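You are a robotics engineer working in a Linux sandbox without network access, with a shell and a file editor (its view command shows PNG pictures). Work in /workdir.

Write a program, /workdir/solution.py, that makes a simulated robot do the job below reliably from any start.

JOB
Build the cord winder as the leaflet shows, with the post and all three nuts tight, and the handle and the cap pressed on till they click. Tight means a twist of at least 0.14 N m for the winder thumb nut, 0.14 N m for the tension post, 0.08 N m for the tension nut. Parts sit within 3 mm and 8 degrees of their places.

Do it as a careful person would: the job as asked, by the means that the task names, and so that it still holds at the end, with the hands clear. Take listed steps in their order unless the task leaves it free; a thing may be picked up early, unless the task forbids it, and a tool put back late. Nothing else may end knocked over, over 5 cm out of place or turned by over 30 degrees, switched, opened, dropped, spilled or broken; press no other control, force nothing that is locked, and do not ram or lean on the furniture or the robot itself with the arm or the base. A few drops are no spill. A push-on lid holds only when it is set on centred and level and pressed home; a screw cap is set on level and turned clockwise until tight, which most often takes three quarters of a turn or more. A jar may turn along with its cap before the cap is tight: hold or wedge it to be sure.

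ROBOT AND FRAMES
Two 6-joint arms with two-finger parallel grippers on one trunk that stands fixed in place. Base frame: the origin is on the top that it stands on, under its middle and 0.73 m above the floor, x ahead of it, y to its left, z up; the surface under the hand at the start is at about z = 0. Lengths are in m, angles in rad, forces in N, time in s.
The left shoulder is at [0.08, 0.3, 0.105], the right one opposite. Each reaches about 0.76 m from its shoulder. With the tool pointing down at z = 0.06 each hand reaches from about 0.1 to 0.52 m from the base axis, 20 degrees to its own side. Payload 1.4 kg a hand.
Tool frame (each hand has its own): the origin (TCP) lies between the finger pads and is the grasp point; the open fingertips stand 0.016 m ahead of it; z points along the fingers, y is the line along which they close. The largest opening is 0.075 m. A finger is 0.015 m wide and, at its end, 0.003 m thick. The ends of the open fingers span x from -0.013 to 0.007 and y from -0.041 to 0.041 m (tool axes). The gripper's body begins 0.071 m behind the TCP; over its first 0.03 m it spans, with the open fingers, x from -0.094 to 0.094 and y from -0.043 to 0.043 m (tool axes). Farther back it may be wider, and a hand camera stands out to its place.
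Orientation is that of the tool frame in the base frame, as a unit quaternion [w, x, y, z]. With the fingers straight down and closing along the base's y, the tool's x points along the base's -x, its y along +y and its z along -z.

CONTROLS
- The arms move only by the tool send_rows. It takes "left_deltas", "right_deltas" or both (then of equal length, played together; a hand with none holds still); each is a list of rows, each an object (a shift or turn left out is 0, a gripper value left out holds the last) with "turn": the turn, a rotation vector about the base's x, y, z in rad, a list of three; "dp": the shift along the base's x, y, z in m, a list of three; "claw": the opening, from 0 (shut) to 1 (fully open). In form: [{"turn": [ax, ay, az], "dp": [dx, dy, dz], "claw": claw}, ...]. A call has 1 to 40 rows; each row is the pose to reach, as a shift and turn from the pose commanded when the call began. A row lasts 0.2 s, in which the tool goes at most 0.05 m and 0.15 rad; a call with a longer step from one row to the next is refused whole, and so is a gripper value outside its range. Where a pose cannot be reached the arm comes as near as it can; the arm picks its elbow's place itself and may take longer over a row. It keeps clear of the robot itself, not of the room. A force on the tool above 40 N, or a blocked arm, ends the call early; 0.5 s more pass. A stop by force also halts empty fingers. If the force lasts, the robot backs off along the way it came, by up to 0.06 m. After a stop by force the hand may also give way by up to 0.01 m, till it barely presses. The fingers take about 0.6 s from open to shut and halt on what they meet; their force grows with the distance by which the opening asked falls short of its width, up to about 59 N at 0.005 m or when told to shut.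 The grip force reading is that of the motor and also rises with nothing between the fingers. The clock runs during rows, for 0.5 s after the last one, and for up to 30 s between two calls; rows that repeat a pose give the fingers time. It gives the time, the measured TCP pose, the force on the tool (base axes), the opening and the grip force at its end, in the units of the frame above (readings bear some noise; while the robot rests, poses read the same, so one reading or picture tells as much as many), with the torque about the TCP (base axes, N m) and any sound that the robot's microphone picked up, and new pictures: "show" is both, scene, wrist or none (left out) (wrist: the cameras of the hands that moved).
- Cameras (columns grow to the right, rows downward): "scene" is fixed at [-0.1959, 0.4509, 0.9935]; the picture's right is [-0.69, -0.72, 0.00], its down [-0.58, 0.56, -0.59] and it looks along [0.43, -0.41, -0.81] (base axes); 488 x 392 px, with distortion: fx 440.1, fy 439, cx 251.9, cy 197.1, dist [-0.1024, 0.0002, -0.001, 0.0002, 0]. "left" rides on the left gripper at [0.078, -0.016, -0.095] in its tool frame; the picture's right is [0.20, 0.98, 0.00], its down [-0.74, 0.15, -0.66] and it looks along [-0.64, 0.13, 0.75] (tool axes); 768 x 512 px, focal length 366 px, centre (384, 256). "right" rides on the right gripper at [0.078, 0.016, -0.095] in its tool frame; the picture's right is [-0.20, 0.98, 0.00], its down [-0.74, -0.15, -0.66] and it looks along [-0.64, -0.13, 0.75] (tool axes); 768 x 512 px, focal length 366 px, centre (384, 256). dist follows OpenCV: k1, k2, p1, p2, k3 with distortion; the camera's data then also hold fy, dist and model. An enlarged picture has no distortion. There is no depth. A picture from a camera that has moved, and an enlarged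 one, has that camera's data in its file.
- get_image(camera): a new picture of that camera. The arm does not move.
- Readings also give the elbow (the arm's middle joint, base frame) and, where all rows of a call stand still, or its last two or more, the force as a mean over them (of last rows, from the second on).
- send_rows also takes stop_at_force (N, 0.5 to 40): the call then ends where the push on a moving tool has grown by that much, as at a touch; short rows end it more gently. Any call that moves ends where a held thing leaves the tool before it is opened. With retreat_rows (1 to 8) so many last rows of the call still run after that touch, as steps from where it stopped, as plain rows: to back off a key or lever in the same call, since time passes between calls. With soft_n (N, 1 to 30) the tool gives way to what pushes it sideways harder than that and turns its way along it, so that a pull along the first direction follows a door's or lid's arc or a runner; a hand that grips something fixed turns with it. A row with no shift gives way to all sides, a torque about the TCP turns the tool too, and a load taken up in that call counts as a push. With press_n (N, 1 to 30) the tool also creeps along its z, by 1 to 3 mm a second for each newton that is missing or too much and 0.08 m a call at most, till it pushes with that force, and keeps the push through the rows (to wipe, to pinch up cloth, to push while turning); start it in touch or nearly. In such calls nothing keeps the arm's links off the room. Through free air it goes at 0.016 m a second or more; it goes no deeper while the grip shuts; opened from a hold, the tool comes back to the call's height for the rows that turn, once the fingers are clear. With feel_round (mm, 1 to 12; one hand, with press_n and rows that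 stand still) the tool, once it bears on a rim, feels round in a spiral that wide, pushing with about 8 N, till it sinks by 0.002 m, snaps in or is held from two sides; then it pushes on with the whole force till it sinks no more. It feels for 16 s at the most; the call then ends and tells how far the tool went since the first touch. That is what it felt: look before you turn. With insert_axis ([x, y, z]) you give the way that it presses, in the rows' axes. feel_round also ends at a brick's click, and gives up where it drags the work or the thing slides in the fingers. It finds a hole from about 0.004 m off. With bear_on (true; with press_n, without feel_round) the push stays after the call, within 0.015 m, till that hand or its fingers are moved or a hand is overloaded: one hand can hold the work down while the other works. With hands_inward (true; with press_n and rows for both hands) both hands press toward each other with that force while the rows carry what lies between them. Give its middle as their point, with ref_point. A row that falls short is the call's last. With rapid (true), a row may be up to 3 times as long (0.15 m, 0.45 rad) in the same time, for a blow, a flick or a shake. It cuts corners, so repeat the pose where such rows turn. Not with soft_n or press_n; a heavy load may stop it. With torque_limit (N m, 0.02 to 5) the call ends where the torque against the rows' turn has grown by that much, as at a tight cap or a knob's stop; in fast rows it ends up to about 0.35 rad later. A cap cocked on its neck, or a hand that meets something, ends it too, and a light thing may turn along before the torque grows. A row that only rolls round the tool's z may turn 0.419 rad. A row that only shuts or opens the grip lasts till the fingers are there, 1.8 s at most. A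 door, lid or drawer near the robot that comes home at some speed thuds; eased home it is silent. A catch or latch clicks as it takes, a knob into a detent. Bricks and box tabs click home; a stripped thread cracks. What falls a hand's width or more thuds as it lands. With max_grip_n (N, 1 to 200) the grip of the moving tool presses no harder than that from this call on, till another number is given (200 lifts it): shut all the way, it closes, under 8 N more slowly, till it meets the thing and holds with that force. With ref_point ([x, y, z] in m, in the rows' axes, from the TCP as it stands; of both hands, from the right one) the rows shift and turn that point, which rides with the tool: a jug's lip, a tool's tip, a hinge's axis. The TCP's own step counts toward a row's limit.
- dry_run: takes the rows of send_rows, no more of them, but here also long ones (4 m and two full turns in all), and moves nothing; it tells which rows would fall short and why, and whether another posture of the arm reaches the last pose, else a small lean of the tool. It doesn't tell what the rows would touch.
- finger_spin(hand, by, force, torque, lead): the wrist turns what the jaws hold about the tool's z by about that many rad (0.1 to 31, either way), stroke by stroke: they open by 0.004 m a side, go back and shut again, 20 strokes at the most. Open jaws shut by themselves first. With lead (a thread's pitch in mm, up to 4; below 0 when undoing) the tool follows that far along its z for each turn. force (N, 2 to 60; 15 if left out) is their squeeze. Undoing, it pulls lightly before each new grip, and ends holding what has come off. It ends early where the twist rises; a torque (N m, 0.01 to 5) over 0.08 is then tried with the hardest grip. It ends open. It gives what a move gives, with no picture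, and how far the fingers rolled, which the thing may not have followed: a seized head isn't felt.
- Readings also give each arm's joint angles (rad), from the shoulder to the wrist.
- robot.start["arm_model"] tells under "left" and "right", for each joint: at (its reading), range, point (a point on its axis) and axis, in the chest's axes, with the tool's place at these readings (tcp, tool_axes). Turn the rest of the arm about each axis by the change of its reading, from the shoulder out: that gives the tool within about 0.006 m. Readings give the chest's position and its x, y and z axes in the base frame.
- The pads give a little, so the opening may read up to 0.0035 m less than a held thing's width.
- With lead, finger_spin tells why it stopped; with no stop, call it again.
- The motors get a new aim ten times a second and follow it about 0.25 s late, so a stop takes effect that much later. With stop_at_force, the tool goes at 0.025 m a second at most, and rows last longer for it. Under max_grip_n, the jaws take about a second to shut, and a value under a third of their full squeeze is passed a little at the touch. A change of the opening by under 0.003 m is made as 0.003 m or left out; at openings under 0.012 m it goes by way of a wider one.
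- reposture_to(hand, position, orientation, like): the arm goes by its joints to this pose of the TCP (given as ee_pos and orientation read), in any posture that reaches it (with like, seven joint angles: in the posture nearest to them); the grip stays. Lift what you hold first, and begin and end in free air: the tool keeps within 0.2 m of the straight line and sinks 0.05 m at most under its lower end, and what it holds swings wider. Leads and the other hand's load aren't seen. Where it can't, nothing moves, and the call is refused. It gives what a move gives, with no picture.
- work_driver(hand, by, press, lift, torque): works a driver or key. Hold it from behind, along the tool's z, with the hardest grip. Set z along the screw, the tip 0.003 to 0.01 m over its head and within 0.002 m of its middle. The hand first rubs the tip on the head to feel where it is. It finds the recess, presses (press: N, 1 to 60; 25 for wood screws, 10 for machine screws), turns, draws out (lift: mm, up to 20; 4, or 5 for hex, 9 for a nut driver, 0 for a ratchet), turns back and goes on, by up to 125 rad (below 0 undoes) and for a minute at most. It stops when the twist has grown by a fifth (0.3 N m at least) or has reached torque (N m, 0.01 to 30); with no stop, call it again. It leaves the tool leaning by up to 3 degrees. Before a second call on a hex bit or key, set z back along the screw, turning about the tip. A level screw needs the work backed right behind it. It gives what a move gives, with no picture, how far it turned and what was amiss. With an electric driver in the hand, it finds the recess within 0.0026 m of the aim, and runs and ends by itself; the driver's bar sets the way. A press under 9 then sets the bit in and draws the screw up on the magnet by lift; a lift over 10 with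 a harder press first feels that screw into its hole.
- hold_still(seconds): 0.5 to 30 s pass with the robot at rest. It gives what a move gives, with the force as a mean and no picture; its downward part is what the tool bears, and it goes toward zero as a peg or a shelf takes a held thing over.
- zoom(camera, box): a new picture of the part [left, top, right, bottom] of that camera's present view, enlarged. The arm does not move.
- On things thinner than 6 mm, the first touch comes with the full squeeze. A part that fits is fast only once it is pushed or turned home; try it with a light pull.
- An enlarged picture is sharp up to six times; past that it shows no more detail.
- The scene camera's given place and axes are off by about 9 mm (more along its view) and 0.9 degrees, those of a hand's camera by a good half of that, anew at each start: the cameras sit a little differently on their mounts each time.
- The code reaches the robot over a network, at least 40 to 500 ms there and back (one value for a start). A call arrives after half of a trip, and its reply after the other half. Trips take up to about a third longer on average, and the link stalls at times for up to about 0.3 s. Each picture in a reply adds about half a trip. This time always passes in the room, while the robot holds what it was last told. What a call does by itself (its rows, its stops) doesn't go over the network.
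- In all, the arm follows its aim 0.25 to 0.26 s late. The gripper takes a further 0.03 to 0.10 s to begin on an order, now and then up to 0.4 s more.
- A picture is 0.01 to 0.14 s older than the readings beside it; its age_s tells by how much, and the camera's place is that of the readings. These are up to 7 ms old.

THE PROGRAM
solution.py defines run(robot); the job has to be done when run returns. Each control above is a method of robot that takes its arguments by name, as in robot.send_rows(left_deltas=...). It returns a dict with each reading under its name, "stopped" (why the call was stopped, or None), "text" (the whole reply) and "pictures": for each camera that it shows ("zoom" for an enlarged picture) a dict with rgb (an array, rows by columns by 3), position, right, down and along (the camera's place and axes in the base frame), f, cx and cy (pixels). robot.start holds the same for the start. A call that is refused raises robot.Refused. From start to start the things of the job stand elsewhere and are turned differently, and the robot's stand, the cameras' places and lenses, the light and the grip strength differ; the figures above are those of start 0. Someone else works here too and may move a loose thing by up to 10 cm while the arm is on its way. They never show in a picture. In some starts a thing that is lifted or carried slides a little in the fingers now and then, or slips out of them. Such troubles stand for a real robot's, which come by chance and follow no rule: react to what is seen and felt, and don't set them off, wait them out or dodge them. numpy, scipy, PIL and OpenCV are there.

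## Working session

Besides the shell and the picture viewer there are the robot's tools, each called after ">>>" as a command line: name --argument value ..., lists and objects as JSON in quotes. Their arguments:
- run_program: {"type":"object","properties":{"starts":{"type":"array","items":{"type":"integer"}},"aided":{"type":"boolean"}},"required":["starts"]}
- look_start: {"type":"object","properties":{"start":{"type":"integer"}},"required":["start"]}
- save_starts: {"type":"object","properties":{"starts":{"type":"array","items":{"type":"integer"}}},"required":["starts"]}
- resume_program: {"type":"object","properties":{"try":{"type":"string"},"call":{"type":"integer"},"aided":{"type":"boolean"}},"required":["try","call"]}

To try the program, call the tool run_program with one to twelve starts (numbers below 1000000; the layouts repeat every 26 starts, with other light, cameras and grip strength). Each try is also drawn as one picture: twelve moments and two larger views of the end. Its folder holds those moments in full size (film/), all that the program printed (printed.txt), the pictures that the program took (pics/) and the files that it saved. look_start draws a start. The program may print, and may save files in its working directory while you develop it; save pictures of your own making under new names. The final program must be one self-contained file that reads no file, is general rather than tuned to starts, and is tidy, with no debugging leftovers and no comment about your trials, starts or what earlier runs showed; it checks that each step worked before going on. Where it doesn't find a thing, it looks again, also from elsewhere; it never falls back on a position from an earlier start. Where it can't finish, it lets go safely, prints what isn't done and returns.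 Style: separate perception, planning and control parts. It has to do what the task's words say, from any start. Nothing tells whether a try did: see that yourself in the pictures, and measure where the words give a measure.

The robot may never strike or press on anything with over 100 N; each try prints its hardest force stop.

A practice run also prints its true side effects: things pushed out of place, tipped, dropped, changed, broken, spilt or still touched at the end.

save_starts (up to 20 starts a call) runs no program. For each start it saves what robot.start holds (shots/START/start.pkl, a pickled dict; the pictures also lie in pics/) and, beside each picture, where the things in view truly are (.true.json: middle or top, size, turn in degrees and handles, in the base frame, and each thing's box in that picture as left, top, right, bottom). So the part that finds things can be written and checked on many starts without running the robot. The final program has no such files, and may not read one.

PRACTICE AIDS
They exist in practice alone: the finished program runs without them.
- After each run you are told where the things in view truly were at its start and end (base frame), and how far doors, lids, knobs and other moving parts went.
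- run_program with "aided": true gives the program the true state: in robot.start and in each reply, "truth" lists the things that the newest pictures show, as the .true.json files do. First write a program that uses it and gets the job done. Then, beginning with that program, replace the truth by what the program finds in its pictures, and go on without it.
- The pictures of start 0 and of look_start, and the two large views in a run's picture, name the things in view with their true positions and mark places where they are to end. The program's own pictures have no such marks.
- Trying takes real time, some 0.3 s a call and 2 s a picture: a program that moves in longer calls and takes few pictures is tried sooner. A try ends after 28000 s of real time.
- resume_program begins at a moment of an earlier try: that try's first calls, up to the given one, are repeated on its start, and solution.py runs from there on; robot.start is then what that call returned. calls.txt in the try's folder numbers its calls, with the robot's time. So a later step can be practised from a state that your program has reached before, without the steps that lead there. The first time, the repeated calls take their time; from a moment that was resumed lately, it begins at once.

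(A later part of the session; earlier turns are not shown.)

```bash
cd /workdir && cp solution.py /workdir/final_021.py && cp -r src /workdir/src_021 && wc -l src/* && cat src/g_planning.py
```

```text
   261 src/a_geometry.py
   193 src/b_mesh.py
   205 src/c_models.py
   214 src/d_picture.py
   206 src/e_calibration.py
   363 src/f_finding.py
   211 src/f_scanning.py
   514 src/g_planning.py
   231 src/h_control.py
   171 src/i_rig.py
   218 src/i_survey.py
   301 src/j_skills.py
   406 src/k_job.py
  3494 total


# ======================================================================================
# Planning: free space, routes, grasps and places
# ======================================================================================

LEANS = np.array([0, 8, 16, 24, 30, 33, 36, 40, 45, 50, 56, -8, -16, -24, -32, -37, -41, -45, -52]) * DEG
CLEAR_SIGHT = unit([0, -0.38, 1])  # in a hand camera's axes: midway between the fingertips and the picture's edge


class Room:
    """The table and everything that is known to stand on it."""

    HORIZON = 30 * MM

    def __init__(self, things=()):
        self.things = list(things)

    def without(self, *things):
        return Room(thing for thing in self.things if thing not in things)

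    def of_shape(self, *meshes):
        return [thing for thing in self.things if thing.mesh in meshes]

    def put(self, mesh, *poses):
        """Let the things of one shape be those at the given poses."""
        self.things = [thing for thing in self.things if thing.mesh is not mesh] + [Thing(mesh, T) for T in poses]

    def gaps(self, centres, radii, horizon):
        """The gap between each sphere and the nearest thing, as far as a horizon."""
        gaps, radii = np.full(len(centres), horizon), np.broadcast_to(radii, len(centres))
        squares = np.einsum("ij,ij->i", centres, centres)
        for thing in self.things:
            middle, reach = thing.middle, thing.mesh.size + horizon
            near = np.flatnonzero(squares - 2 * np.einsum("ij,j->i", centres, middle) + middle @ middle < (radii + reach) ** 2)
            if len(near):
                distances = thing.mesh.distance(apply(inv(thing.pose), centres[near])) - radii[near]
                gaps[near] = np.minimum(gaps[near], distances)
        return gaps

    def gaps_of(self, spheres):
        """For each set of spheres (x, y, z, radius), the least gap to a thing."""
        return self.gaps(spheres[..., :3].reshape(-1, 3), spheres[..., 3].ravel(), self.HORIZON).reshape(spheres.shape[:-1]).min(-1)

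    def clearance(self, spheres):
        """The same, counting the table too."""
        return np.minimum(self.gaps_of(spheres), (spheres[..., 2] - spheres[..., 3]).min(-1))

    def fills(self, part):
        """Whether things take up much of the place of a part."""
        return np.mean(self.gaps(apply(part.pose, part.kind.skin[:, :3]), 0.0, MM) < -1.5 * MM) > 0.3


def placed_spheres(poses, spheres):
    centres = apply_each(poses, spheres[:, :3])
    return np.concatenate([centres, np.broadcast_to(spheres[:, 3:], (*centres.shape[:-1], 1))], -1)


def backed_off(hand, lift, draw=0.0):
    """A hand's pose raised by lift and drawn back along its fingers."""
    return shifted(hand, lift * EZ - draw * hand[..., :3, 2])


class Body:
    """One arm in the room, with its fingers at some gap and perhaps a load, given as spheres in the hand's frame."""

    LEVERS = np.array([0.45, 0.45, 0.4, 0.25, 0.2, 0.14])
    FOLDS = np.array([[-0.2, 0.12, -0.12, 0.0], [-0.62, 0.42, -0.1, 0.0]])
    MARGIN, JOINT_MARGIN = 16 * MM, 0.04
    # The leeways that a route keeps, the most careful first, and how they have to grow with the distance from its ends.
    LEEWAYS, GROWTH = np.array([[16, 90, 10], [16, 16, 10], [4, 4, 2]]) * MM, np.array([0.15, 0.6, 0.15])

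    def __init__(self, arm, room, gap, load=None):
        self.arm, self.room = arm, room
        self.spheres = hand_spheres(gap) if load is None else np.vstack([hand_spheres(gap), load])

    def spheres_at(self, q):
        links = self.arm.links(q)
        spheres = [placed_spheres(links[..., i, :, :], group) for i, group in ARM_SPHERES.items()]
        return np.concatenate([*spheres, placed_spheres(self.arm.hand(q), self.spheres)], -2)

    def clearance(self, q):
        return self.room.clearance(self.spheres_at(q))

    def leeways(self, q):
        """The gap to things, the height over the table and the distance from the arm's own limits."""
        spheres = self.spheres_at(q)
        return np.stack([self.room.gaps_of(spheres), (spheres[..., 2] - spheres[..., 3]).min(-1), self.arm.kinematics.margin(q) / 4], -1)

    def reaches(self, q):
        return self.arm.kinematics.margin(q) > self.JOINT_MARGIN

    def approach_cost(self, hands, lift, draw=0.0, needed=0.0):
        """What it costs to come to each of the hand's poses, along the fingers by draw and then down by lift.

        It is infinite where it cannot be done."""
        way = [backed_off(hands, height) for height in (0, *np.arange(6 * MM, lift, 12 * MM), lift)]
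        way += [backed_off(hands, lift, share * draw) for share in (0.5, 1) if draw]
        q = self.arm.solve(np.stack(way, 1))
        margins = self.arm.kinematics.margin(q).min(1)
        costs, able = np.full(len(hands), np.inf), margins > self.JOINT_MARGIN
        if able.any():
            able[able] = self.clearance(q[able, 0]) > needed
        if able.any():
            gaps = self.clearance(q[able, 1:]).min(1)
            tight = np.maximum(1 - gaps / (7 * MM), 0)
            costs[able] = np.where(gaps > needed, 0.1 / margins[able] + 4 * tight ** 2, np.inf)
        return costs

    def distances(self, these, those):
        return np.linalg.norm((these[:, None] - those) * self.LEVERS, axis=-1)

    def between(self, a, b):
        return np.linspace(a, b, int(np.linalg.norm((b - a) * self.LEVERS) / (12 * MM)) + 3)[1:-1]

    def shaft(self, q):
        """A posture and those straight above it, as far as the hand can rise without coming nearer to anything."""
        shaft, least = [q], min(self.clearance(q) - 1.5 * MM, self.MARGIN)
        for top in self.arm.solve(np.array([shifted(self.arm.hand(q), lift * MM * EZ) for lift in (25, 50, 75, 110)])):
            if not self.reaches(top) or self.clearance(np.vstack([self.between(q, top), top])).min() < least:
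                break
            shaft.append(top)
        return np.array(shaft)

    def stopovers(self, shaft, count):
        """Postures by which to leave a shaft: with the shoulder raised, with the arm folded, and some by chance."""
        top = shaft[-1]
        reach = max(np.linalg.norm((self.arm.hand(top)[:3, 3] - self.arm.kinematics.origin)[:2]), 0.2)
        raised = [top - np.eye(6)[1] * lift * MM / reach for lift in (45, 100, 170)]
        folded = [top + share * np.r_[0, fold - top[1:5], 0] for fold, share in zip(self.FOLDS[[0, 0, 1]], (0.45, 1, 1))]
        chance = np.random.default_rng(0).normal(0, [0.25, 0.2, 0.2, 0.3, 0.3, 0.7], (count, 6))
        return np.vstack([raised, folded, folded[-1] * (np.arange(6) < 5), np.resize([top, *raised, *folded], chance.shape) + chance])

    def route(self, start, goal, thorough=True):
        """Joint angles to pass through, the goal included, or None."""
        shafts = [self.shaft(q) for q in (start, goal)]
        stages = [(self.LEEWAYS[0], 0)] + [(leeways, 14) for leeways in self.LEEWAYS if thorough]
        return next(filter(None, (self.connect(shafts, *stage) for stage in stages)), None)

    def connect(self, shafts, wanted, count):
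        """The shortest route from the foot of one shaft to that of the other which keeps the wanted leeways, or None."""
        ends, goal = np.vstack(shafts), len(shafts[0])
        floors = self.leeways(ends) - 1.5 * MM

        def is_clear(q):
            needed = (floors + self.distances(q, ends)[..., None] * self.GROWTH).min(1)
            return (self.leeways(q) >= np.minimum(needed, wanted)).all(1)

        @functools.cache
        def is_open(a, b):
            q = self.between(nodes[a], nodes[b])
            in_shaft = a == 0 and b < goal or b == goal and goal < a < len(ends)
            return in_shaft or all(is_clear(batch).all() for batch in (q[::4], q))

        nodes = np.vstack([self.stopovers(shaft, count) for shaft in shafts])
        nodes = np.vstack([ends, nodes[is_clear(nodes)]])
        lengths = self.distances(nodes, nodes) + 30 * MM
        while (onward := dijkstra(lengths, indices=goal, return_predecessors=True)[1])[0] >= 0:
            path = [0]
            while path[-1] != goal:
                path.append(onward[path[-1]])
            closed = next((leg for leg in zip(path, path[1:]) if not is_open(*leg)), None)
            if closed is None:
                return list(nodes[path[1:]])
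            lengths[closed] = lengths[closed[::-1]] = np.inf
        return None


class Grasp:
    """A pose of the hand in a part's frame, and the width of the part between the fingers."""

    PAD, THIN = np.array([0, 0, 10 * MM]), 6 * MM
    ROOM_TO_TAKE, ROOM_TO_LEAVE, OVER_GROUND = (13 * MM, 7 * MM), 6 * MM, 1.5 * MM

    def __init__(self, kind, hand, width, cost=0.0):
        self.kind, self.hand, self.width, self.cost = kind, hand, width, cost

    @property
    def lean(self):
        """The angle between the fingers and the part's downward axis."""
        return np.pi - tilt_of(self.hand)

    @property
    def span(self):
        """The gap that open fingers need; more than the width where they stand askew to the part."""
        return self.width + 22 * MM * (abs(self.hand[2, 1]) > 0.2)

    @property
    def load(self):
        return placed_spheres(inv(self.hand), self.kind.skin)

    @property
    def key(self):
        """The same for grasps that differ only by a turn that the part allows."""
        rows = self.hand[:3] if self.kind.sides else self.hand[2]
        return (self.width, *np.round(rows * [15, 15, 15, 300]).ravel())

    @classmethod
    def centred(cls, hand):
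        """The hand's pose once the fingers have brought the part's axis midway between them."""
        pad = apply(hand, cls.PAD)
        hand = turned(hand, swing_between(hand[:3, 1], hand[:3, 1] * [1, 1, 0]), pad)
        return shifted(hand, -(pad @ hand[:3, 1]) * hand[:3, 1])

    def closed(self, hand=None):
        """The grasp once the fingers have closed from this or another pose."""
        return Grasp(self.kind, self.centred(self.hand if hand is None else hand), self.width, self.cost)


def closing_directions(part, waist, awkward):
    R = part.pose[:3, :3]
    if part.kind.sides:
        directions = [R @ heading(angle * DEG) for angle in part.kind.sides[waist]]
        return [d for d in directions if abs(d[2]) < 0.5]
    level = np.cross(R[:, 2], EZ)
    if np.linalg.norm(level) > 0.55:
        rolls = [0, 18, -18, 30, -30, 42, -42][:7 if part.kind.waists[waist, 0] < Grasp.THIN / 2 else 3]
        variants = lattice([0, 30, -30], rolls) * DEG if awkward else [(0, 0)]
        return [rot(skew * EZ) @ rot(roll * R[:, 2]) @ unit(sign * level) for sign in (1, -1) for skew, roll in variants]
    directions = [unit(np.cross(R[:, 2], heading(angle))) for angle in full_circle(24)]
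    return [d for d in directions if abs(d[2]) < 0.3]


def grasps_of(part, ground=0.0, awkward=False):
    """The ways in which the fingers fit round a part as it lies over a ground; the awkward ones turn it as they close."""
    kind, T, grasps = part.kind, part.pose, []
    back, rise = inv(T), T[2, 2]
    for waist, (radius, low, high) in enumerate(kind.waists):
        if 2 * radius < Grasp.THIN and not awkward:
            continue
        heights = [low + 6 * MM] if rise > 0.8 else [high - 6 * MM] if rise < -0.8 else np.linspace(low + 5 * MM, high - 3 * MM, 3)
        if kind.reversible and abs(rise) < 0.8:
            heights = [*heights[::2], *(kind.height - heights[::2])]
        for closing in closing_directions(part, waist, awkward):
            down = -T[:3, 2] * np.sign(rise) if abs(rise) > 0.8 else unit(closing * closing[2] - EZ)
            for lean in LEANS:
                along = rot(closing * lean) @ down
                R = np.c_[np.cross(closing, along), closing, along]
                for height in heights:
                    hand = back @ pose(apply(T, height * EZ) - R @ Grasp.PAD, R)
                    if rise > 0.6:
                        hand = shifted(hand, max(low - apply(hand, FINGER_TIP)[:, 2].min(), 0) * EZ)
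                    lowest = apply(T @ hand, FINGER_TIP)[:, 2].min() - abs(closing[2]) * (radius + 8 * MM)
                    hand = shifted(hand, max(ground + Grasp.OVER_GROUND - lowest, 0) * back[:3, 2])
                    cost = 2.0 * waist + (lean / (50 * DEG)) ** 2 + 6 * abs(closing[2]) + 4 * abs(hand[2, 1])
                    grasps.append(Grasp(kind, hand, 2 * radius, cost))
    return grasps


def room_below(part, grasp, gap, ground):
    """How far open fingers could sink from a grasp before they meet the ground or a ledge of the part."""
    tips = apply(part.pose @ grasp.hand, np.vstack([FINGER_TIP + sign * (gap / 2 + 1.5 * MM) * EY for sign in (1, -1)]))
    depths = [depth for depth in np.arange(0, 6, 0.5) * MM if part.mesh.distance(apply(inv(part.pose), tips - depth * EZ)).min() < 0]
    return min([tips[:, 2].min() - ground, *depths])


class Taking:
    """A grasp that an arm can come down on, with the gap to which it opens."""

    LIFT, DRAW = 15 * MM, 23 * MM

    def __init__(self, arm, grasp, gap, cost):
        self.arm, self.grasp, self.gap, self.cost = arm, grasp, gap, cost


def takings_of(arm, room, part, grasps, leeway=0.0):
    """The grasps that the arm can make even if it is off to any side by a leeway, the cheapest first."""
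    found, others = [], room.without(part)
    offsets = np.array([pose(leeway * heading(angle)) for angle in full_circle(6)])
    for span in {grasp.span for grasp in grasps}:
        waiting = [grasp for grasp in grasps if grasp.span == span]
        for extra, spare in enumerate(Grasp.ROOM_TO_TAKE):
            if not waiting:
                break
            gap = min(span + spare, FULL_OPENING)
            hands = part.pose @ np.array([grasp.hand for grasp in waiting])
            costs = Body(arm, others, gap).approach_cost(hands, Taking.LIFT, Taking.DRAW)
            for i in np.flatnonzero(costs < np.inf):
                if (part.mesh.distance(apply(waiting[i].hand, hand_spheres(gap)[:, :3])).min() < 1.5 * MM
                        or others.clearance(placed_spheres(hands[i], hand_spheres(waiting[i].width))) < -MM
                        or leeway and others.gaps_of(placed_spheres(offsets @ hands[i], hand_spheres(gap))).min() < 0):
                    costs[i] = np.inf
            found += [Taking(arm, g, gap, g.cost + cost + 1.5 * extra) for g, cost in zip(waiting, costs) if cost < np.inf]
            waiting = [g for g, cost in zip(waiting, costs) if cost > 2]
    return sorted(found, key=lambda taking: taking.cost)


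def shove_along(arm, room, part, ground, way):
    """The place behind a part, as a Taking, from which the shut fingers can slide it along a way; or None."""
    leans, rolls = lattice([0, 14, 26, 34, 38, 42, 46, 50, 54], np.arange(-105, 106, 15)).T * DEG
    hands = upright(0, 0, 0, azimuth(part.middle - arm.kinematics.origin)) @ hinged(twist(EY), -leans) @ hinged(twist(EZ), rolls)
    hands = hands @ pose(rotation=Kinematics.TOOL[:3, :3])
    spheres, forward = hand_spheres(0.0), unit(way)
    tips = placed_spheres(hands, spheres[spheres[:, 2] > 14 * MM])
    hands[:, :3, 3] = [*part.middle[:2], ground + Grasp.OVER_GROUND] - np.c_[tips[..., :2].mean(1), (tips[..., 2] - tips[..., 3]).min(1)]
    for _ in range(40):
        hands[Room([part]).gaps_of(placed_spheres(hands, spheres)) < 4 * MM, :3, 3] -= 2.5 * MM * forward
    costs = Body(arm, room, 0.0).approach_cost(hands, Taking.LIFT, Taking.DRAW) + 3 * leans + 1 - np.abs(hands[:, :3, 1] @ forward)
    body = Body(arm, room.without(part), 0.0)
    for i in np.argsort(costs)[:np.isfinite(costs).sum()]:
        q = arm.solve(np.array([shifted(hands[i], share * way) for share in np.linspace(0, 1.1, 12)]))
        if body.reaches(q).all() and body.clearance(q).min() > -0.5 * MM:
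            return Taking(arm, Grasp(part.kind, inv(part.pose) @ hands[i], 0.0), 0.0, costs[i])
    return None


class Goal:
    """Poses in which a part may be left, each with a cost, and the lift from which it has to come down on them."""

    def __init__(self, poses, costs, lift):
        self.poses, self.costs, self.lift = poses, np.broadcast_to(costs, len(poses)), lift

    def best(self, arm, room, grasp, needed=0.0):
        """The cost and the pose of the best way to leave a part so held, with a gap that is needed to other things."""
        hands = self.poses @ grasp.hand
        leans = np.pi - tilt_of(hands)
        costs = np.where(leans < 65 * DEG, self.costs + 2 * (leans / (50 * DEG)) ** 2, np.inf)
        body, least, best = Body(arm, room, grasp.width + Grasp.ROOM_TO_LEAVE), np.inf, None
        for batch in np.array_split(np.argsort(costs), len(costs) // 60 + 1):
            batch = batch[costs[batch] < least]
            if len(batch):
                totals = costs[batch] + body.approach_cost(hands[batch], self.lift, needed=needed)
                if totals.min() < least:
                    least, best = totals.min(), self.poses[batch[totals.argmin()]]
        return least, best


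def strains_at(arms, spots):
    """How hard it is for each of the arms to work at each of the spots."""
    return np.array([((np.linalg.norm((spots - arm.kinematics.origin)[:, :2], axis=1) - 0.31) / 0.14) ** 4 for arm in arms])


def ways_to_ease(room, arms, part):
    """The level shifts by which a part is free to slide to a roomier or nearer place, the best first."""
    ways = np.array([[0, 0, 0], *(length * MM * heading(angle) for angle in full_circle(24) for length in (25, 45, 65, 85))])
    poses = np.array([[shifted(part.pose, share * way) for share in np.linspace(0, 1, 12)] for way in ways])
    gaps = room.gaps_of(placed_spheres(poses, part.kind.skin))
    rolling = (1 - np.abs(unit(ways) @ part.pose[:3, 2])) * (abs(part.pose[2, 2]) < 0.5)
    around = room.gaps(part.middle + ways, 0.0, 70 * MM)
    costs = strains_at(arms, part.middle + ways).min(0) + 10 * (1 - around / (70 * MM)) ** 2
    good = (gaps.min(1) > min(gaps[0, 0], 2 * MM) - 1.5 * MM) & (costs < costs[0] - 0.5)
    return ways[good][np.argsort((costs + 2 * rolling)[good])]


def free_spots(room, ground, arms, part, count=8):
    """Roomy places within the outline of ground points that one of the arms reaches with ease, and their costs."""
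    faces = ConvexHull(ground[:, :2]).equations
    spots = lattice(np.arange(0.1, 0.62, 0.02), np.arange(-0.56, 0.57, 0.02), [8 * MM])
    spots = spots[(spots[:, :2] @ faces[:, :2].T + faces[:, 2]).max(1) < 0]
    gaps = room.gaps(spots, np.linalg.norm(part.mesh.vertices[:, :2], axis=1).max(), 70 * MM)
    costs = np.where(gaps > 14 * MM, (1 - gaps / (70 * MM)) ** 2 * 6, np.inf) + np.linalg.norm(spots - part.middle, axis=1)
    strains = strains_at(arms, spots)
    costs, chosen = costs + np.min(strains, 0), []
    ranks = costs + 2.0 * (np.max(strains, 0) > 1.5)
    while len(chosen) < count and ranks.min() < 14:
        chosen.append((spots[ranks.argmin()] * [1, 1, 0], costs[ranks.argmin()]))
        distances = np.linalg.norm(spots - spots[ranks.argmin()], axis=1)
        ranks = np.where(distances < 0.05, np.inf, ranks + 1.5 * (distances < 0.15))
    return chosen


class Layover:
    """Places on the table where a part can be left, no further from upright than it is, each with a cost."""

    TURNS, LIFT = hinged(twist(EZ), full_circle(12)), 35 * MM

    def __init__(self, part, spots, shaky=False):
        self.kind = kind = part.kind
        most = max(tilt_of(part.pose), min(tilt_of(rest) for rest in kind.rests if not self.is_shaky(rest))) + 25 * DEG
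        self.rests = [self.settled(kind, rest) for rest in kind.rests if tilt_of(rest) < most and (shaky or not self.is_shaky(rest))]
        self.places = np.array([shifted(self.TURNS, spot) for spot, _ in spots]).reshape(-1, 4, 4)
        self.costs = [np.repeat([cost + 12 * self.is_shaky(rest) for _, cost in spots], len(self.TURNS)) for rest in self.rests]

    def is_shaky(self, rest):
        return not self.kind.stands and abs(rest[2, 2]) > 0.9

    @staticmethod
    def settled(kind, T):
        """The pose on the table with its middle over the origin and, if the part is round, its axis leaning toward x."""
        if not kind.sides:
            T = turned(T, -azimuth(T[:3, 2]) * EZ)
        return kind.grounded(shifted(T, -apply(T, kind.mesh.centre)), 0.0)

    def look_ahead(self, rooms, goal_for):
        """Add to each place what it costs to take the part on from there; rooms holds the room of each arm."""
        for rest, costs in zip(self.rests, self.costs):
            grasps = {grasp.key: grasp for grasp in grasps_of(Thing(self.kind.mesh, rest, self.kind))}.values()
            grasps = [g for g in grasps if Room().clearance(placed_spheres(rest @ g.hand, hand_spheres(g.width))) > MM]
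            onward = np.full(len(costs), np.inf)
            for arm, room in rooms.items():
                ways = [(g.cost + goal_for(g).best(arm, room, g)[0], g) for g in grasps]
                for cost, g in sorted((way for way in ways if way[0] < np.inf), key=lambda way: way[0])[:10]:
                    body = Body(arm, room, min(g.width + Grasp.ROOM_TO_TAKE[0], FULL_OPENING))
                    onward = np.minimum(onward, cost + body.approach_cost(self.places @ rest @ g.hand, Taking.LIFT, Taking.DRAW, MM))
            onward = onward.reshape(-1, len(self.TURNS))
            if abs(rest[2, 2]) > 0.98 and not self.kind.sides:
                onward[:] = onward.min(1, keepdims=True)
            costs += (onward + sum(np.isinf(np.roll(onward, step, 1)) for step in (1, -1))).ravel()
        return self

    def goal_for(self, grasp):
        """The poses for a part so held: in a rest, or so near it that it drops into it."""
        kind, closing, poses, totals = self.kind, grasp.hand[:3, 1], [np.eye(4)[None]], [[np.inf]]
        for rest, costs in zip(self.rests, self.costs):
            tilts = [tilt_of(rest), np.pi - tilt_of(rest)][:1 + kind.reversible]
            downs = [-rest[2, :3]] if kind.sides else [rot(unit(closing * [1, 1, 0]) * sign * tilt) @ -EZ for tilt in tilts
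                                                       for sign in ((1, -1) if np.sin(tilt) > 0.1 else (1,))]
            for down in downs:
                lean = angle_between(down, grasp.hand[:3, 2])
                slacks = (0, 4, -4, 8, -8) if lean > 35 * DEG and not self.is_shaky(rest) else (0,)
                for slack in slacks if abs(down @ closing) < 0.2 and lean < 60 * DEG else ():
                    T = pose(rotation=rot(swing_between(rot(closing * slack * DEG) @ down, -EZ)))
                    if angle_between(T[:3, :3] @ grasp.hand[:3, 2], -EZ) < min(lean + 1e-3, 54 * DEG):
                        poses.append(self.places @ self.settled(kind, T))
                        totals.append(costs + (slack / 5) ** 2)
        return Goal(np.concatenate(poses), np.concatenate(totals), self.LIFT)


def plan_transfer(rooms, takings, goal_for):
    """The cheapest of the takings, counting the way to leave the part; goal_for gives the Goal for a grasp."""
    best, least, known = None, np.inf, {}
    for taking in takings:
        if taking.cost >= least:
            break
        held = taking.grasp.closed()
        key = taking.arm.side, held.key
        if key not in known:
            known[key] = goal_for(held).best(taking.arm, rooms[taking.arm], held)[0]
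        if taking.cost + known[key] < least:
            best, least = taking, taking.cost + known[key]
    return least, best


def plan_fetching(rooms, part, takings, goal_for, spots):
    """The first move on the way to a goal: a taking, and the layover on the table that it leads to, if one is needed."""
    plans, layover = [], None
    for moves in range(1, 5):
        cost, taking = plan_transfer(rooms, takings, goal_for)
        plans.append((cost + 2 * moves, taking, layover))
        if min(plan[0] for plan in plans) < 7 + 6 * moves or not takings or not spots or moves == 4:
            break
        layover = Layover(part, spots, shaky=True).look_ahead(rooms, goal_for)
        goal_for = layover.goal_for
    DEV.cost = min(plan[0] for plan in plans)  #DEV
    return min(plans, key=lambda plan: plan[0])[1:]


def random_postures(arm, count=28000):
    """Joint angles with the hand well over the table and its camera looking down."""
    low, high = [-2.0, -0.7, -0.85, -1.7, -0.9, -1.95], [2.0, 1.15, 0.8, -0.08, 0.9, 1.95]
    q = np.random.default_rng(1).uniform(low, high, (count, 6))
    hands = np.concatenate([arm.hand(batch) for batch in np.array_split(q, 20)])
    return q[(hands[:, 2, 3] > 0.09) & (hands[:, 2, 3] < 0.42) & ((hands @ arm.mount)[:, 2, 2] < -0.45)]


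def sharpness(view, q, points):
    """For each posture and point, the pixels to a millimetre of table; zero where the hand's camera would not see it."""
    cameras = view.arm.camera(q)
    seen = apply_each(inv(cameras), points)
    pixels = view.picture.project(seen)
    u, v = np.clip(pixels, 0, view.picture.bounds[1]).astype(int).transpose(2, 0, 1)
    clear = view.picture.contains(pixels, 20) & (seen[..., 2] > 0.05) & ~view.hand_mask(view.picture, 16)[v, u]
    distances = np.linalg.norm(seen, axis=-1)
    steepness = (cameras[:, None, 2, 3] - points[:, 2]) / distances
    return clear * (steepness > 0.45) * view.picture.f * MM / distances * np.sqrt(np.abs(steepness))


def viewing_postures(body, start, point, radius, avoid=(), axis=None):
    """Joint angles that give a near, slanting and unhindered view of a point, the best first.

    avoid: directions not to look from. axis: a level direction along which to look, if it can be done."""
    arm = body.arm
    lean, side, roll, distances = lattice([-0.5, -0.25, 0, 0.25, 0.5, 0.8], [-0.6, -0.3, 0, 0.3, 0.6], np.linspace(-1.9, 1.9, 9),
                                          [0.19, 0.23, 0.28, 0.35]).T
    hands = upright(*point, azimuth(point - arm.kinematics.origin)) @ hinged(twist(EY), -lean) @ hinged(twist(EX), side)
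    hands = hands @ hinged(twist(EZ), roll) @ pose(rotation=Kinematics.TOOL[:3, :3])
    targets = apply(arm.mount, CLEAR_SIGHT * distances[:, None])
    hands[:, :3, 3] -= np.einsum("nij,nj->ni", hands[:, :3, :3], targets)
    q = arm.solve(hands)
    able = body.reaches(q) & (hands[:, 2, 3] > 0.08)
    q, distances, directions = q[able], distances[able], unit((hands[able] @ arm.mount)[:, :3, 3] - point)
    costs = (np.arccos(directions[:, 2]) / (38 * DEG) - 1) ** 2 * 3 + 8 * np.abs(distances - 4.2 * radius)
    costs += np.linalg.norm((q - start) * Body.LEVERS, axis=1)
    for direction in avoid:
        costs += 4 * np.maximum(directions @ direction - 0.5, 0)
    if axis is not None:
        costs += 8 * np.maximum(0.55 - np.abs(directions @ axis), 0)
    lines = point + directions[:, None] * np.linspace(radius + 12 * MM, 0.17, 12)[:, None]
    gaps = body.room.gaps(lines.reshape(-1, 3), 0.0, Room.HORIZON).reshape(-1, 12).min(1)
    return q[np.argsort(costs + 3 * np.maximum(1 - gaps / min(radius, 15 * MM), 0))]


def screwing_arcs(body, hand, axis, needed):
    """The unbroken ranges of turns about a vertical axis through which the hand can go, each as lowest and highest."""
    turns = np.arange(-6.3, 6.3, 0.05)
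    q = body.arm.solve(hinged(twist(EZ, axis), turns) @ hand)
    free = body.arm.kinematics.margin(q) > 0.05
    free[free] = body.clearance(q[free]) > needed
    return [(turns[span][0], turns[span][-1]) for span, in ndimage.find_objects(ndimage.label(free)[0])]


def arc_nearest(arcs, least=40 * DEG):
    """Of the arcs that are not shorter than least, the one nearest to no turn at all, or None."""
    return min((arc for arc in arcs if arc[1] - arc[0] > least), key=lambda arc: max(arc[0], -arc[1]), default=None)


def first_reachable(body, start, postures):
    """The route to the first of the postures that is clear of everything and can be got to, or None."""
    clear = []
    for batch in np.array_split(postures, len(postures) // 60 + 1):
        if len(batch) and len(clear) < 8:
            clear += list(batch[(body.clearance(batch) > Body.MARGIN + 4 * MM) & body.reaches(batch)])
    tries = [(q, False) for q in clear[:8]] + [(q, True) for q in clear[:1]]
    return next(filter(None, (body.route(start, *goal) for goal in tries)), None)
```

View /workdir/runs/021_start13/film.png

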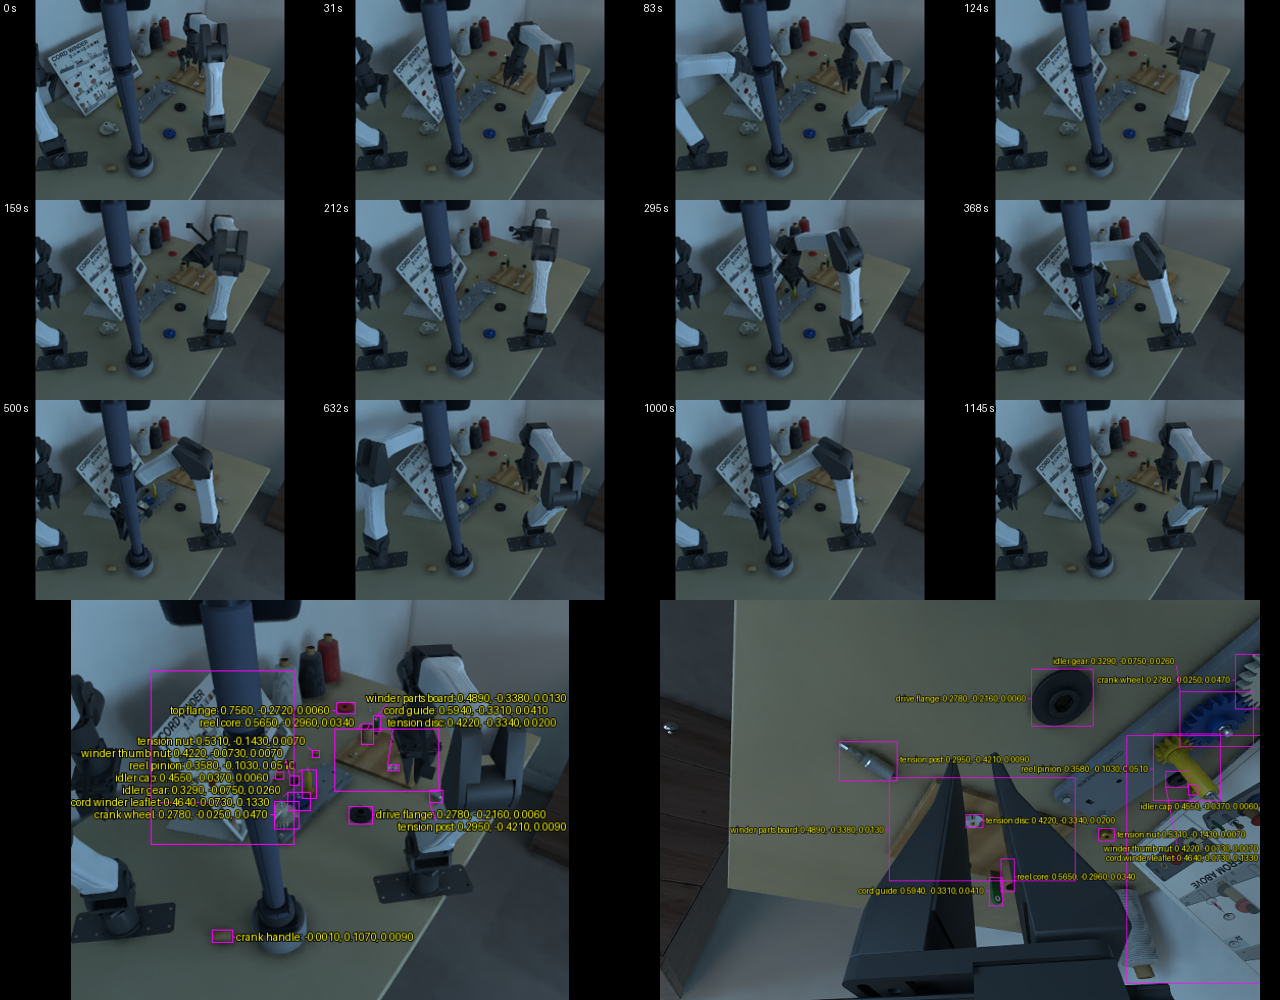

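```bash
cd /workdir && cat src/k_job.py
```

```text
# ======================================================================================
# The job
# ======================================================================================

class Step:
    """One part of the leaflet and its place on the plate, or on the crank wheel where x is None (lengths in mm).

    gates: the heights over its place at which it has to find a way in.
    tooth: the turn in degrees by which to feel for teeth at the last gate. keyed: it has to line up with the pinion's flats.
    twist: the torque in N m that makes it tight. snaps: it is pressed on till it clicks.
    end: the height over its place to which the hand leads it before it is fastened or let go."""

    def __init__(self, name, kind, x, z, gates, tooth=0, keyed=False, twist=0.0, snaps=False, flipped=False, end=-3):
        self.name, self.kind, self.on_crank, self.keyed, self.twist, self.snaps = name, kind, x is None, keyed, twist, snaps
        self.place = pose(np.array([PIN_X if x is None else x, 0, z]) * MM) @ (kind.flip if flipped else np.eye(4))
        self.gates, self.tooth, self.fastens, self.end = np.array(gates) * MM, tooth * DEG, bool(twist or snaps), end * MM


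STEPS = [Step("reel pinion", PINION, REEL_X, 16, [80.4, 71.5]),
         Step("idler gear", IDLER, IDLER_X, 16, [26.4, 19.5, 9.4], tooth=4),
         Step("crank wheel", CRANK, CRANK_X, 16, [48, 39.5, 9.4], tooth=3),
         Step("crank handle", HANDLE, None, 38, [24], snaps=True, end=5),
         Step("idler cap", CAP, IDLER_X, 36.8, [6.2], snaps=True),
         Step("thumb nut on the crank wheel", THUMB_NUT, CRANK_X, 55, [9.8], twist=0.14, end=2),
         Step("drive flange", DRIVE_FLANGE, REEL_X, 29.5, [66.9, 56.5], keyed=True, end=7),
         Step("reel core", CORE, REEL_X, 35.3, [61.1, 5.6]),
         Step("top flange", TOP_FLANGE, REEL_X, 73, [23.4, 13, 5.7]),
         Step("thumb nut on the reel", THUMB_NUT, REEL_X, 87, [10.2], twist=0.14, end=2),
         Step("tension post", POST, POST_X, 5.9, [8.4], twist=0.14, end=1),
         Step("lower tension disc", DISC, POST_X, 46.7, [25.6], end=1.5),
         Step("upper tension disc", DISC, POST_X, 51.4, [24.6], flipped=True, end=1.5),
         Step("tension spring", SPRING, POST_X, 52.4, [23.6], end=1),
         Step("cord guide", GUIDE, SLOT_X, 2, [12]),
         Step("tension nut", TENSION_NUT, POST_X, 66, [11.1], twist=0.08, end=3)]


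class Handling:
    """Finds loose parts and gets them into a hand in the right way."""

    def __init__(self, rig, survey):
        self.rig, self.room, self.survey = rig, rig.room, survey
        self.misses, self.efforts, self.failures = [], collections.Counter(), collections.Counter()

    def rooms(self, part):
        return {arm.model: self.rig.room_of(arm).without(part) for arm in self.rig.arms.values()}

    def leeway(self, part):
        """The room that the fingers need beside a part; it grows while attempts to take the part fail."""
        return 1.5 * MM * min(self.failures[part], 3)

    def takings(self, part, awkward=False):
        grasps = grasps_of(part, ground_of(part, self.room.things), awkward)
        found = [taking for arm, room in self.rooms(part).items() for taking in takings_of(arm, room, part, grasps, self.leeway(part))]
        for missed in (hand for hand in self.misses if np.linalg.norm(hand[:3, 3] - part.middle) < part.mesh.size + 15 * MM):
            for taking in found:
                taking.cost += 4 * np.exp(5 * (np.trace(missed[:3, :3].T @ (part.pose @ taking.grasp.hand)[:3, :3]) - 3))
        return sorted(found, key=lambda taking: taking.cost)

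    def take(self, part, taking):
        """Take a part; a way of taking it that fails is avoided afterwards."""
        self.misses.append(part.pose @ taking.grasp.hand)
        self.failures[part] += 1
        hold = Hold.take(self.rig, part, taking)
        self.misses.pop()
        self.failures[part] = self.efforts[part] = 0
        return hold

    def spots(self, part):
        ground = np.argwhere(grown(self.survey.tabletop, -12)) * SEARCH_GRID.pitch + SEARCH_GRID.corner
        return free_spots(self.room.without(part), ground, list(self.rooms(part)), part)

    def find(self, kind, upright=1.0):
        """A loose part of a kind, freshly looked at; one with its z as upright as given is preferred."""
        for _ in range(5):
            if kind in self.survey.missing() and (kind is DISC or not self.survey.loose(kind)):
                self.survey.search([kind], self.survey.last_known.get(kind))
            parts = self.survey.loose(kind)
            if not parts:
                break
            part = min(parts, key=lambda part: -part.pose[2, 2] * upright)
            self.efforts[part] += 1
            if self.efforts[part] == 5:
                self.survey.question(part)
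            elif self.survey.inspect(part):
                return part
        raise Trouble(f"the {kind.name} cannot be found")

    def plan(self, part, goal_for):
        """The first taking on a part's way to a goal, or None, and the layover to which it leads, if any."""
        for awkward in (False, True):
            taking, layover = plan_fetching(self.rooms(part), part, self.takings(part, awkward), goal_for, self.spots(part))
            if taking:
                return taking, layover
        return None, None

    def fetch(self, step, goal_for):
        """Take the step's part so that it can be brought to its goal, first turning it or making room if need be."""
        for _ in range(8):
            part = self.find(step.kind, step.place[2, 2])
            if self.failures[part] > 3 and self.failures.pop(part) and self.shove(part, False):
                continue
            taking, layover = self.plan(part, goal_for)
            DEV.say(' plan %.1f' % DEV.cost, taking and (taking.arm.side, round(taking.grasp.lean / DEG)), 'layover' if layover else '')  #DEV
            if taking is None:
                self.make_room(part, goal_for)
                continue
            hold = self.take(part, taking)
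            if layover is None:
                return hold
            hold.set_down(layover.goal_for(hold.grasp))
        raise Trouble(f"the {step.kind.name} cannot be brought the right way up")

    def make_room(self, part, goal_for):
        """Make a part easier to take, by moving a neighbour aside or by sliding the part itself."""
        neighbours = sorted((other for other in self.survey.loose() if other is not part and other.kind is not DISC),
                            key=lambda other: np.linalg.norm(other.middle - part.middle) - other.mesh.size)[:4]
        if self.clear_for(lambda: self.plan(part, goal_for)[0], neighbours):
            return
        for suffices in (True, False):
            if self.shove(part, suffices) or self.clear_for(functools.partial(self.plan_shove, part, suffices), neighbours):
                return
        if not self.failures.pop(part, 0):
            raise Trouble(f"the {part.kind.name} cannot be taken as it lies")

    def clear_for(self, planner, neighbours):
        """Move one of some parts aside if the planner then finds a plan. Tells whether one was moved."""
        things = self.room.things
        for group in [[other] for other in neighbours] + [neighbours]:
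            self.room.things = [thing for thing in things if thing not in group]
            helps = planner()
            self.room.things = things
            if helps and (any(self.set_aside(other) for other in group) or any(self.shove(other, False) for other in group)):
                return True
        return False

    def set_aside(self, part):
        """Move a part to a roomy place. Tells whether that could be done, or the part has gone by itself."""
        if not self.survey.inspect(part):
            return True
        layover = Layover(part, self.spots(part))
        for awkward in (False, True):
            taking = plan_transfer(self.rooms(part), self.takings(part, awkward), layover.goal_for)[1]
            if taking:
                DEV.say(' aside', part.kind.name, taking.arm.side, round(taking.grasp.lean / DEG))  #DEV
                hold = self.take(part, taking)
                hold.set_down(layover.goal_for(hold.grasp))
                return True
        return False

    def plan_shove(self, part, suffices):
        """The taking behind a part and a way to slide it to a handier place, or None; suffices: it can be taken there."""
        rooms, ground = self.rooms(part), ground_of(part, self.room.things)
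        if holders_near(self.room.things, part.kind, part.middle, 7 * MM):
            return None
        grasps = grasps_of(part, ground)
        for way in ways_to_ease(self.room.without(part), list(rooms), part):
            moved = Thing(part.mesh, shifted(part.pose, way), part.kind)
            if suffices and sum(len(takings_of(arm, room, moved, grasps, self.leeway(part))) for arm, room in rooms.items()) < 3:
                continue
            shoves = [shove_along(arm, Room([*room.things, part]), part, ground, way) for arm, room in rooms.items()]
            if any(shoves) and self.survey.tabletop[SEARCH_GRID.index(moved.middle)]:
                return min(filter(None, shoves), key=lambda taking: taking.cost), way
        return None

    def shove(self, part, suffices):
        """Slide a part to a handier place. Tells whether there was a way to."""
        plan = self.plan_shove(part, suffices)
        if plan:
            DEV.say(' shove', part.kind.name, plan[0].arm.side, plan[1] * 1e3, 180 - tilt_of(part.pose @ plan[0].grasp.hand) / DEG)  #DEV
            Hold.shove(self.rig, part, *plan)
        return plan is not None

    def put_away(self, hold):
        """Leave a part that is in a hand at a roomy place or where it was taken; if that keeps failing, under the hand."""
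        self.failures[hold.part] += 1
        if self.failures[hold.part] > 3:
            hold.lower()
            return
        lying = Thing(hold.part.mesh, hold.kind.flip, hold.kind)
        goal = Layover(lying, self.spots(hold.part)).goal_for(hold.grasp)
        hold.set_down(Goal(np.concatenate([goal.poses, hold.origin[None]]), np.r_[goal.costs, 20], goal.lift))


class Job:
    """Builds the winder step by step."""

    def __init__(self, robot):
        self.rig = Rig(robot)
        self.room, self.survey, self.handling = self.rig.room, None, None
        self.placed, self.fastened, self.done = {}, set(), []
        self.key_offsets = itertools.cycle(np.array([0, 30, 10, 40, -10, 20]) * DEG)

    def take_stock(self):
        """Find everything."""
        if self.survey is None:
            self.survey = Survey(self.rig, *self.rig.get_bearings())
            self.handling = Handling(self.rig, self.survey)
            for board in self.room.of_shape(BOARD):
                self.rig.calibrate(self.rig.nearest(board.middle), BOARD, 4)
        self.survey.search(KIT)
        self.room.put(LOW_THINGS)
        DEV.surveyed(self)  #DEV
        return True

    def persist(self, action, tries):
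        """Repeat an action till it tells that it is done, recovering from troubles. Tells whether it came to that."""
        for _ in range(tries):
            try:
                self.recover()
                if action():
                    return True
            except (Trouble, *DEGENERATE) as trouble:
                isinstance(trouble, Trouble) or DEV.say('PRINT CRASH ' + traceback.format_exc())  #DEV
                print("Trying again, as", trouble)
                self.rig.troubled = True
        return False

    def recover(self):
        """After a trouble, get the working hand empty and clear, and each arm's command known."""
        hold, arm = self.rig.hold, self.rig.working
        if hold and hold.part in self.survey.mounted:
            hold.let_go(30 * MM)
        elif hold and hold.is_held():
            hold.arm.withdraw(20 * MM)
            self.handling.put_away(hold)
        elif hold:
            hold.part.pose, self.rig.hold = hold.pose, None
            self.survey.forget(hold.part)
        if self.rig.troubled and arm:
            arm.relax()
            arm.set_gap(min(arm.gap + 8 * MM * (arm.gap < self.rig.NARROW or arm.squeezing), FULL_OPENING))
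            with contextlib.suppress(Trouble):
                arm.withdraw(30 * MM)
        self.rig.troubled = False
        for arm in self.rig.arms.values():
            if arm.adrift:
                self.rig.use(arm)
                self.rig.park(arm)

    def clear_plate(self):
        """Move one loose part off the plate. Tells whether none is left that could be moved."""
        self.survey.track_down()
        plate = Room(self.room.of_shape(PLATE))
        for part in self.survey.loose():
            over = apply(part.pose, part.kind.skin[:, :3]) * [1, 1, 0] + 5 * MM * EZ
            if plate.gaps(over, 0.0, 10 * MM).min() < -4 * MM and self.handling.set_aside(part):
                return False
        return True

    def build(self):
        for step in STEPS:
            DEV.step(self, step)  #DEV
            self.persist(self.clear_plate, 8)
            if not self.persist(functools.partial(self.advance, step), 18):
                return
            self.done.append(step)

    def rest(self):
        if self.rig.working:
            self.rig.park(self.rig.working)
        return True

    def finish(self):
        """Let go, park the arms and tell what is not done."""
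        self.persist(self.rest, 7)
        left = [step.name for step in STEPS if step not in self.done]
        print("Not done: " + ", ".join(left) if left else "The cord winder is built.")

    def built_in(self, kind):
        return next(part for part in self.placed.values() if part.kind is kind)

    def seat_of(self, step):
        return (self.built_in(CRANK).pose if step.on_crank else self.rig.calibration.plate) @ step.place

    def goal_of(self, step, grasp):
        """The ways to put a step's part, so held, in its place; one to be pressed or screwed is best held from above."""
        kind = step.kind
        turns = np.pi + np.arange(-75, 76, 7.5) * DEG if kind is CRANK else np.array([0, np.pi]) if kind is GUIDE else full_circle(24)
        costs = 3 * np.abs(turns - np.pi) * (kind is CRANK) + 2.0 * (step.fastens and grasp.lean > 10 * DEG)
        seat = self.seat_of(step) @ (kind.flip if kind.reversible and grasp.lean > 90 * DEG else np.eye(4))
        return Goal(spun(seat, turns), costs if grasp.width > Grasp.THIN else np.inf, step.gates[0] + 10 * MM)

    def mount(self, step, part):
        """Take a part to be on the step's spindle. Gives the part."""
        self.placed[step] = part
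        self.survey.mounted.add(part)
        self.fastened.discard(step)
        return part

    def advance(self, step):
        """Bring a step's part one stage on: onto its spindle, down to its seat, or fast. Tells whether it is built in."""
        if step not in self.placed and self.survey.lost_near(step.kind, self.seat_of(step)[:3, 3]):
            self.room.things.append(self.mount(step, Thing(step.kind.mesh, self.seat_of(step), step.kind)))
        height = self.check(step) if step in self.placed else None
        if height is not None and height < 2.5 * MM and (step in self.fastened or not step.fastens):
            return True
        hold, seat = self.put_on(step) if height is None else self.retake(step, height)
        for gate in step.gates[1:]:
            if height is None or gate < height + 3 * MM:
                seat = hold.lead_through(seat, gate, step.tooth * (gate == step.gates[-1]))
            if seat is None:
                raise Trouble(f"the {step.name} does not go down")
        if step.keyed:
            flats = azimuth(self.built_in(PINION).pose[:3, 0]) + next(self.key_offsets)
            hold.line_up(shifted(seat, step.end * EZ), flats, step.kind.period)
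            DEV.keyed(hold, flats)  #DEV
        elif height is not None or step.gates[-1] - 7 * MM > step.end:
            hold.glide(shifted(seat, step.end * EZ), 5 * MM)
        left = hold.pose
        if step.fastens and hold.grasp.lean < 12 * DEG:
            if hold.press_home() if step.snaps else Screwing(hold, seat, step.twist).run():
                self.fastened.add(step)
            left = seat
        hold.let_go(max(30 * MM, step.gates[0] - 12 * MM), left)
        return False

    def sight_seat(self, step, arm, view, load=()):
        """The motion that takes a step's seat from where it is thought to be to where a view shows it."""
        shift, before = self.rig.misplacement(view, load), self.seat_of(step)
        if step.on_crank or step.keyed and load:
            wheel = self.built_in(CRANK if step.on_crank else PINION)
            picture = arm.enlarged(view, wheel.middle, wheel.mesh.size + 10 * MM)
            fit = fit_seated(view, picture, wheel.kind, shift @ wheel.pose, [*self.room.without(wheel).things, *load])
            DEV.say('  wheel', fit.support, fit.visible, difference(view.camera @ fit.pose, shift @ wheel.pose) * DEV.U6)  #DEV
            if fit.support > 0.35:
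                seen = view.camera @ fit.pose
                wheel.pose = upright(*wheel.pose[:3, 3], azimuth((inv(shift) @ seen)[:3, 0]))
                if step.on_crank:
                    return shifted(shift, (apply(seen, step.place[:3, 3]) - apply(shift, before[:3, 3])) * [1, 1, 0])
        return shift

    def put_on(self, step):
        """Fetch the step's part and lead it past its first gate. Gives the hold and the seat as the hand finds it."""
        hold = self.handling.fetch(step, functools.partial(self.goal_of, step))
        self.rig.listen()
        for _ in range(4):
            goal = self.goal_of(step, hold.grasp)
            turn = inv(self.seat_of(step)) @ hold.carry_over(goal)
            view, planned = hold.look(), self.seat_of(step) @ turn
            seat = self.sight_seat(step, hold.arm, view, [Thing(hold.part.mesh, hold.pose, hold.kind)]) @ planned
            DEV.hover(hold, seat, planned)  #DEV
            if tilt_of(hold.pose @ inv(seat)) > 8 * DEG:
                continue
            if step.kind is POST:
                hold.gauge(view, shifted(seat, (PLATE_TOP * MM - step.place[2, 3]) * EZ + 9 * MM * self.rig.calibration.plate[:3, 0]))
            found = hold.lead_through(seat, step.gates[0])
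            if found is not None and not (step.kind.tips and hold.has_tipped()):
                self.mount(step, hold.part)
                return hold, found
            hold.arm.withdraw(goal.lift - hold.height_over(seat))
        raise Trouble(f"the {step.name} does not go on")

    def retake(self, step, height):
        """Grip a part that is on its spindle at a height over its seat; a part to be fastened is gripped from above."""
        part = self.placed[step]
        ground = part.kind.bottom(part.pose) - 5 * MM * (part.kind is DISC)
        grasps = [grasp for grasp in grasps_of(part, ground) if grasp.lean < 10 * DEG or not step.fastens]
        takings = [taking for arm, room in self.handling.rooms(part).items() for taking in takings_of(arm, room, part, grasps)]
        if not takings:
            raise Trouble(f"the {step.name} cannot be gripped where it is")
        taking = min(takings, key=lambda taking: taking.cost + 3 * taking.grasp.lean + strains_at([taking.arm], part.middle[None]).item())
        arm = self.rig.arms[taking.arm.side]
        part.pose = self.sight_seat(step, arm, Hold.hover(self.rig, arm, part, taking)) @ part.pose
        Hold.come_down(arm, part, taking.grasp)
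        return Hold.close(self.rig, arm, part, taking.grasp), shifted(part.pose, -height * EZ)

    def check(self, step):
        """How high over its seat a placed part is seen to be; None if it is not there after all."""
        part, avoid, best = self.placed[step], [], None
        rises = np.unique(np.round(np.r_[0, 4 * MM, 8 * MM, step.gates[1:], step.gates[0] - 4 * MM], 3))
        for attempt in range(3):
            arm = self.rig.working
            near = arm and not attempt and np.linalg.norm(arm.hand[:3, 3] - part.middle) < 0.13
            arm, view = (arm, self.rig.look(arm)) if near else self.rig.look_at(part.middle, part.mesh.size, avoid)
            avoid.append(unit(view.camera[:3, 3] - part.middle))
            seat = self.seat_of(step)
            seat = turned(seat, (azimuth(part.pose[:3, 0]) - azimuth(seat[:3, 0])) * EZ)
            shown = self.sight_seat(step, arm, view) @ seat
            picture = arm.enlarged(view, part.middle, part.mesh.size + 12 * MM + 0.5 * rises[-1])
            others = self.room.without(part).things
            fit = fit_seated(view, picture, step.kind, shown, others, rises)
            seen = Thing(part.mesh, view.camera @ fit.pose, part.kind)
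            miss = difference(seen.pose, shown)
            DEV.checked(view, step, fit, miss, shown)  #DEV
            if fit.visible > 0.25 and np.linalg.norm(miss[:2]) < 3.5 * MM and Scan(view).has_colour(seen, others):
                best = max(best or (0,), (fit.support, miss[2], miss[5]))
                if fit.support > 0.4 and miss[2] < 2.5 * MM or fit.support > 0.5 and step.fastens and step not in self.fastened:
                    break
        if best is None or best[0] < 0.3:
            self.survey.forget(self.placed.pop(step))
            return None
        _, height, turn = best
        seat = self.seat_of(step)
        seat = turned(seat, (azimuth(part.pose[:3, 0]) - azimuth(seat[:3, 0]) + turn * (not step.keyed)) * EZ)
        part.pose = shifted(seat, height * (height > 2.5 * MM) * EZ)
        return height


def run(robot):
    job = Job(robot)
    DEV.job = job  #DEV
    if job.persist(job.take_stock, 5):
        job.build()
    job.finish()
```

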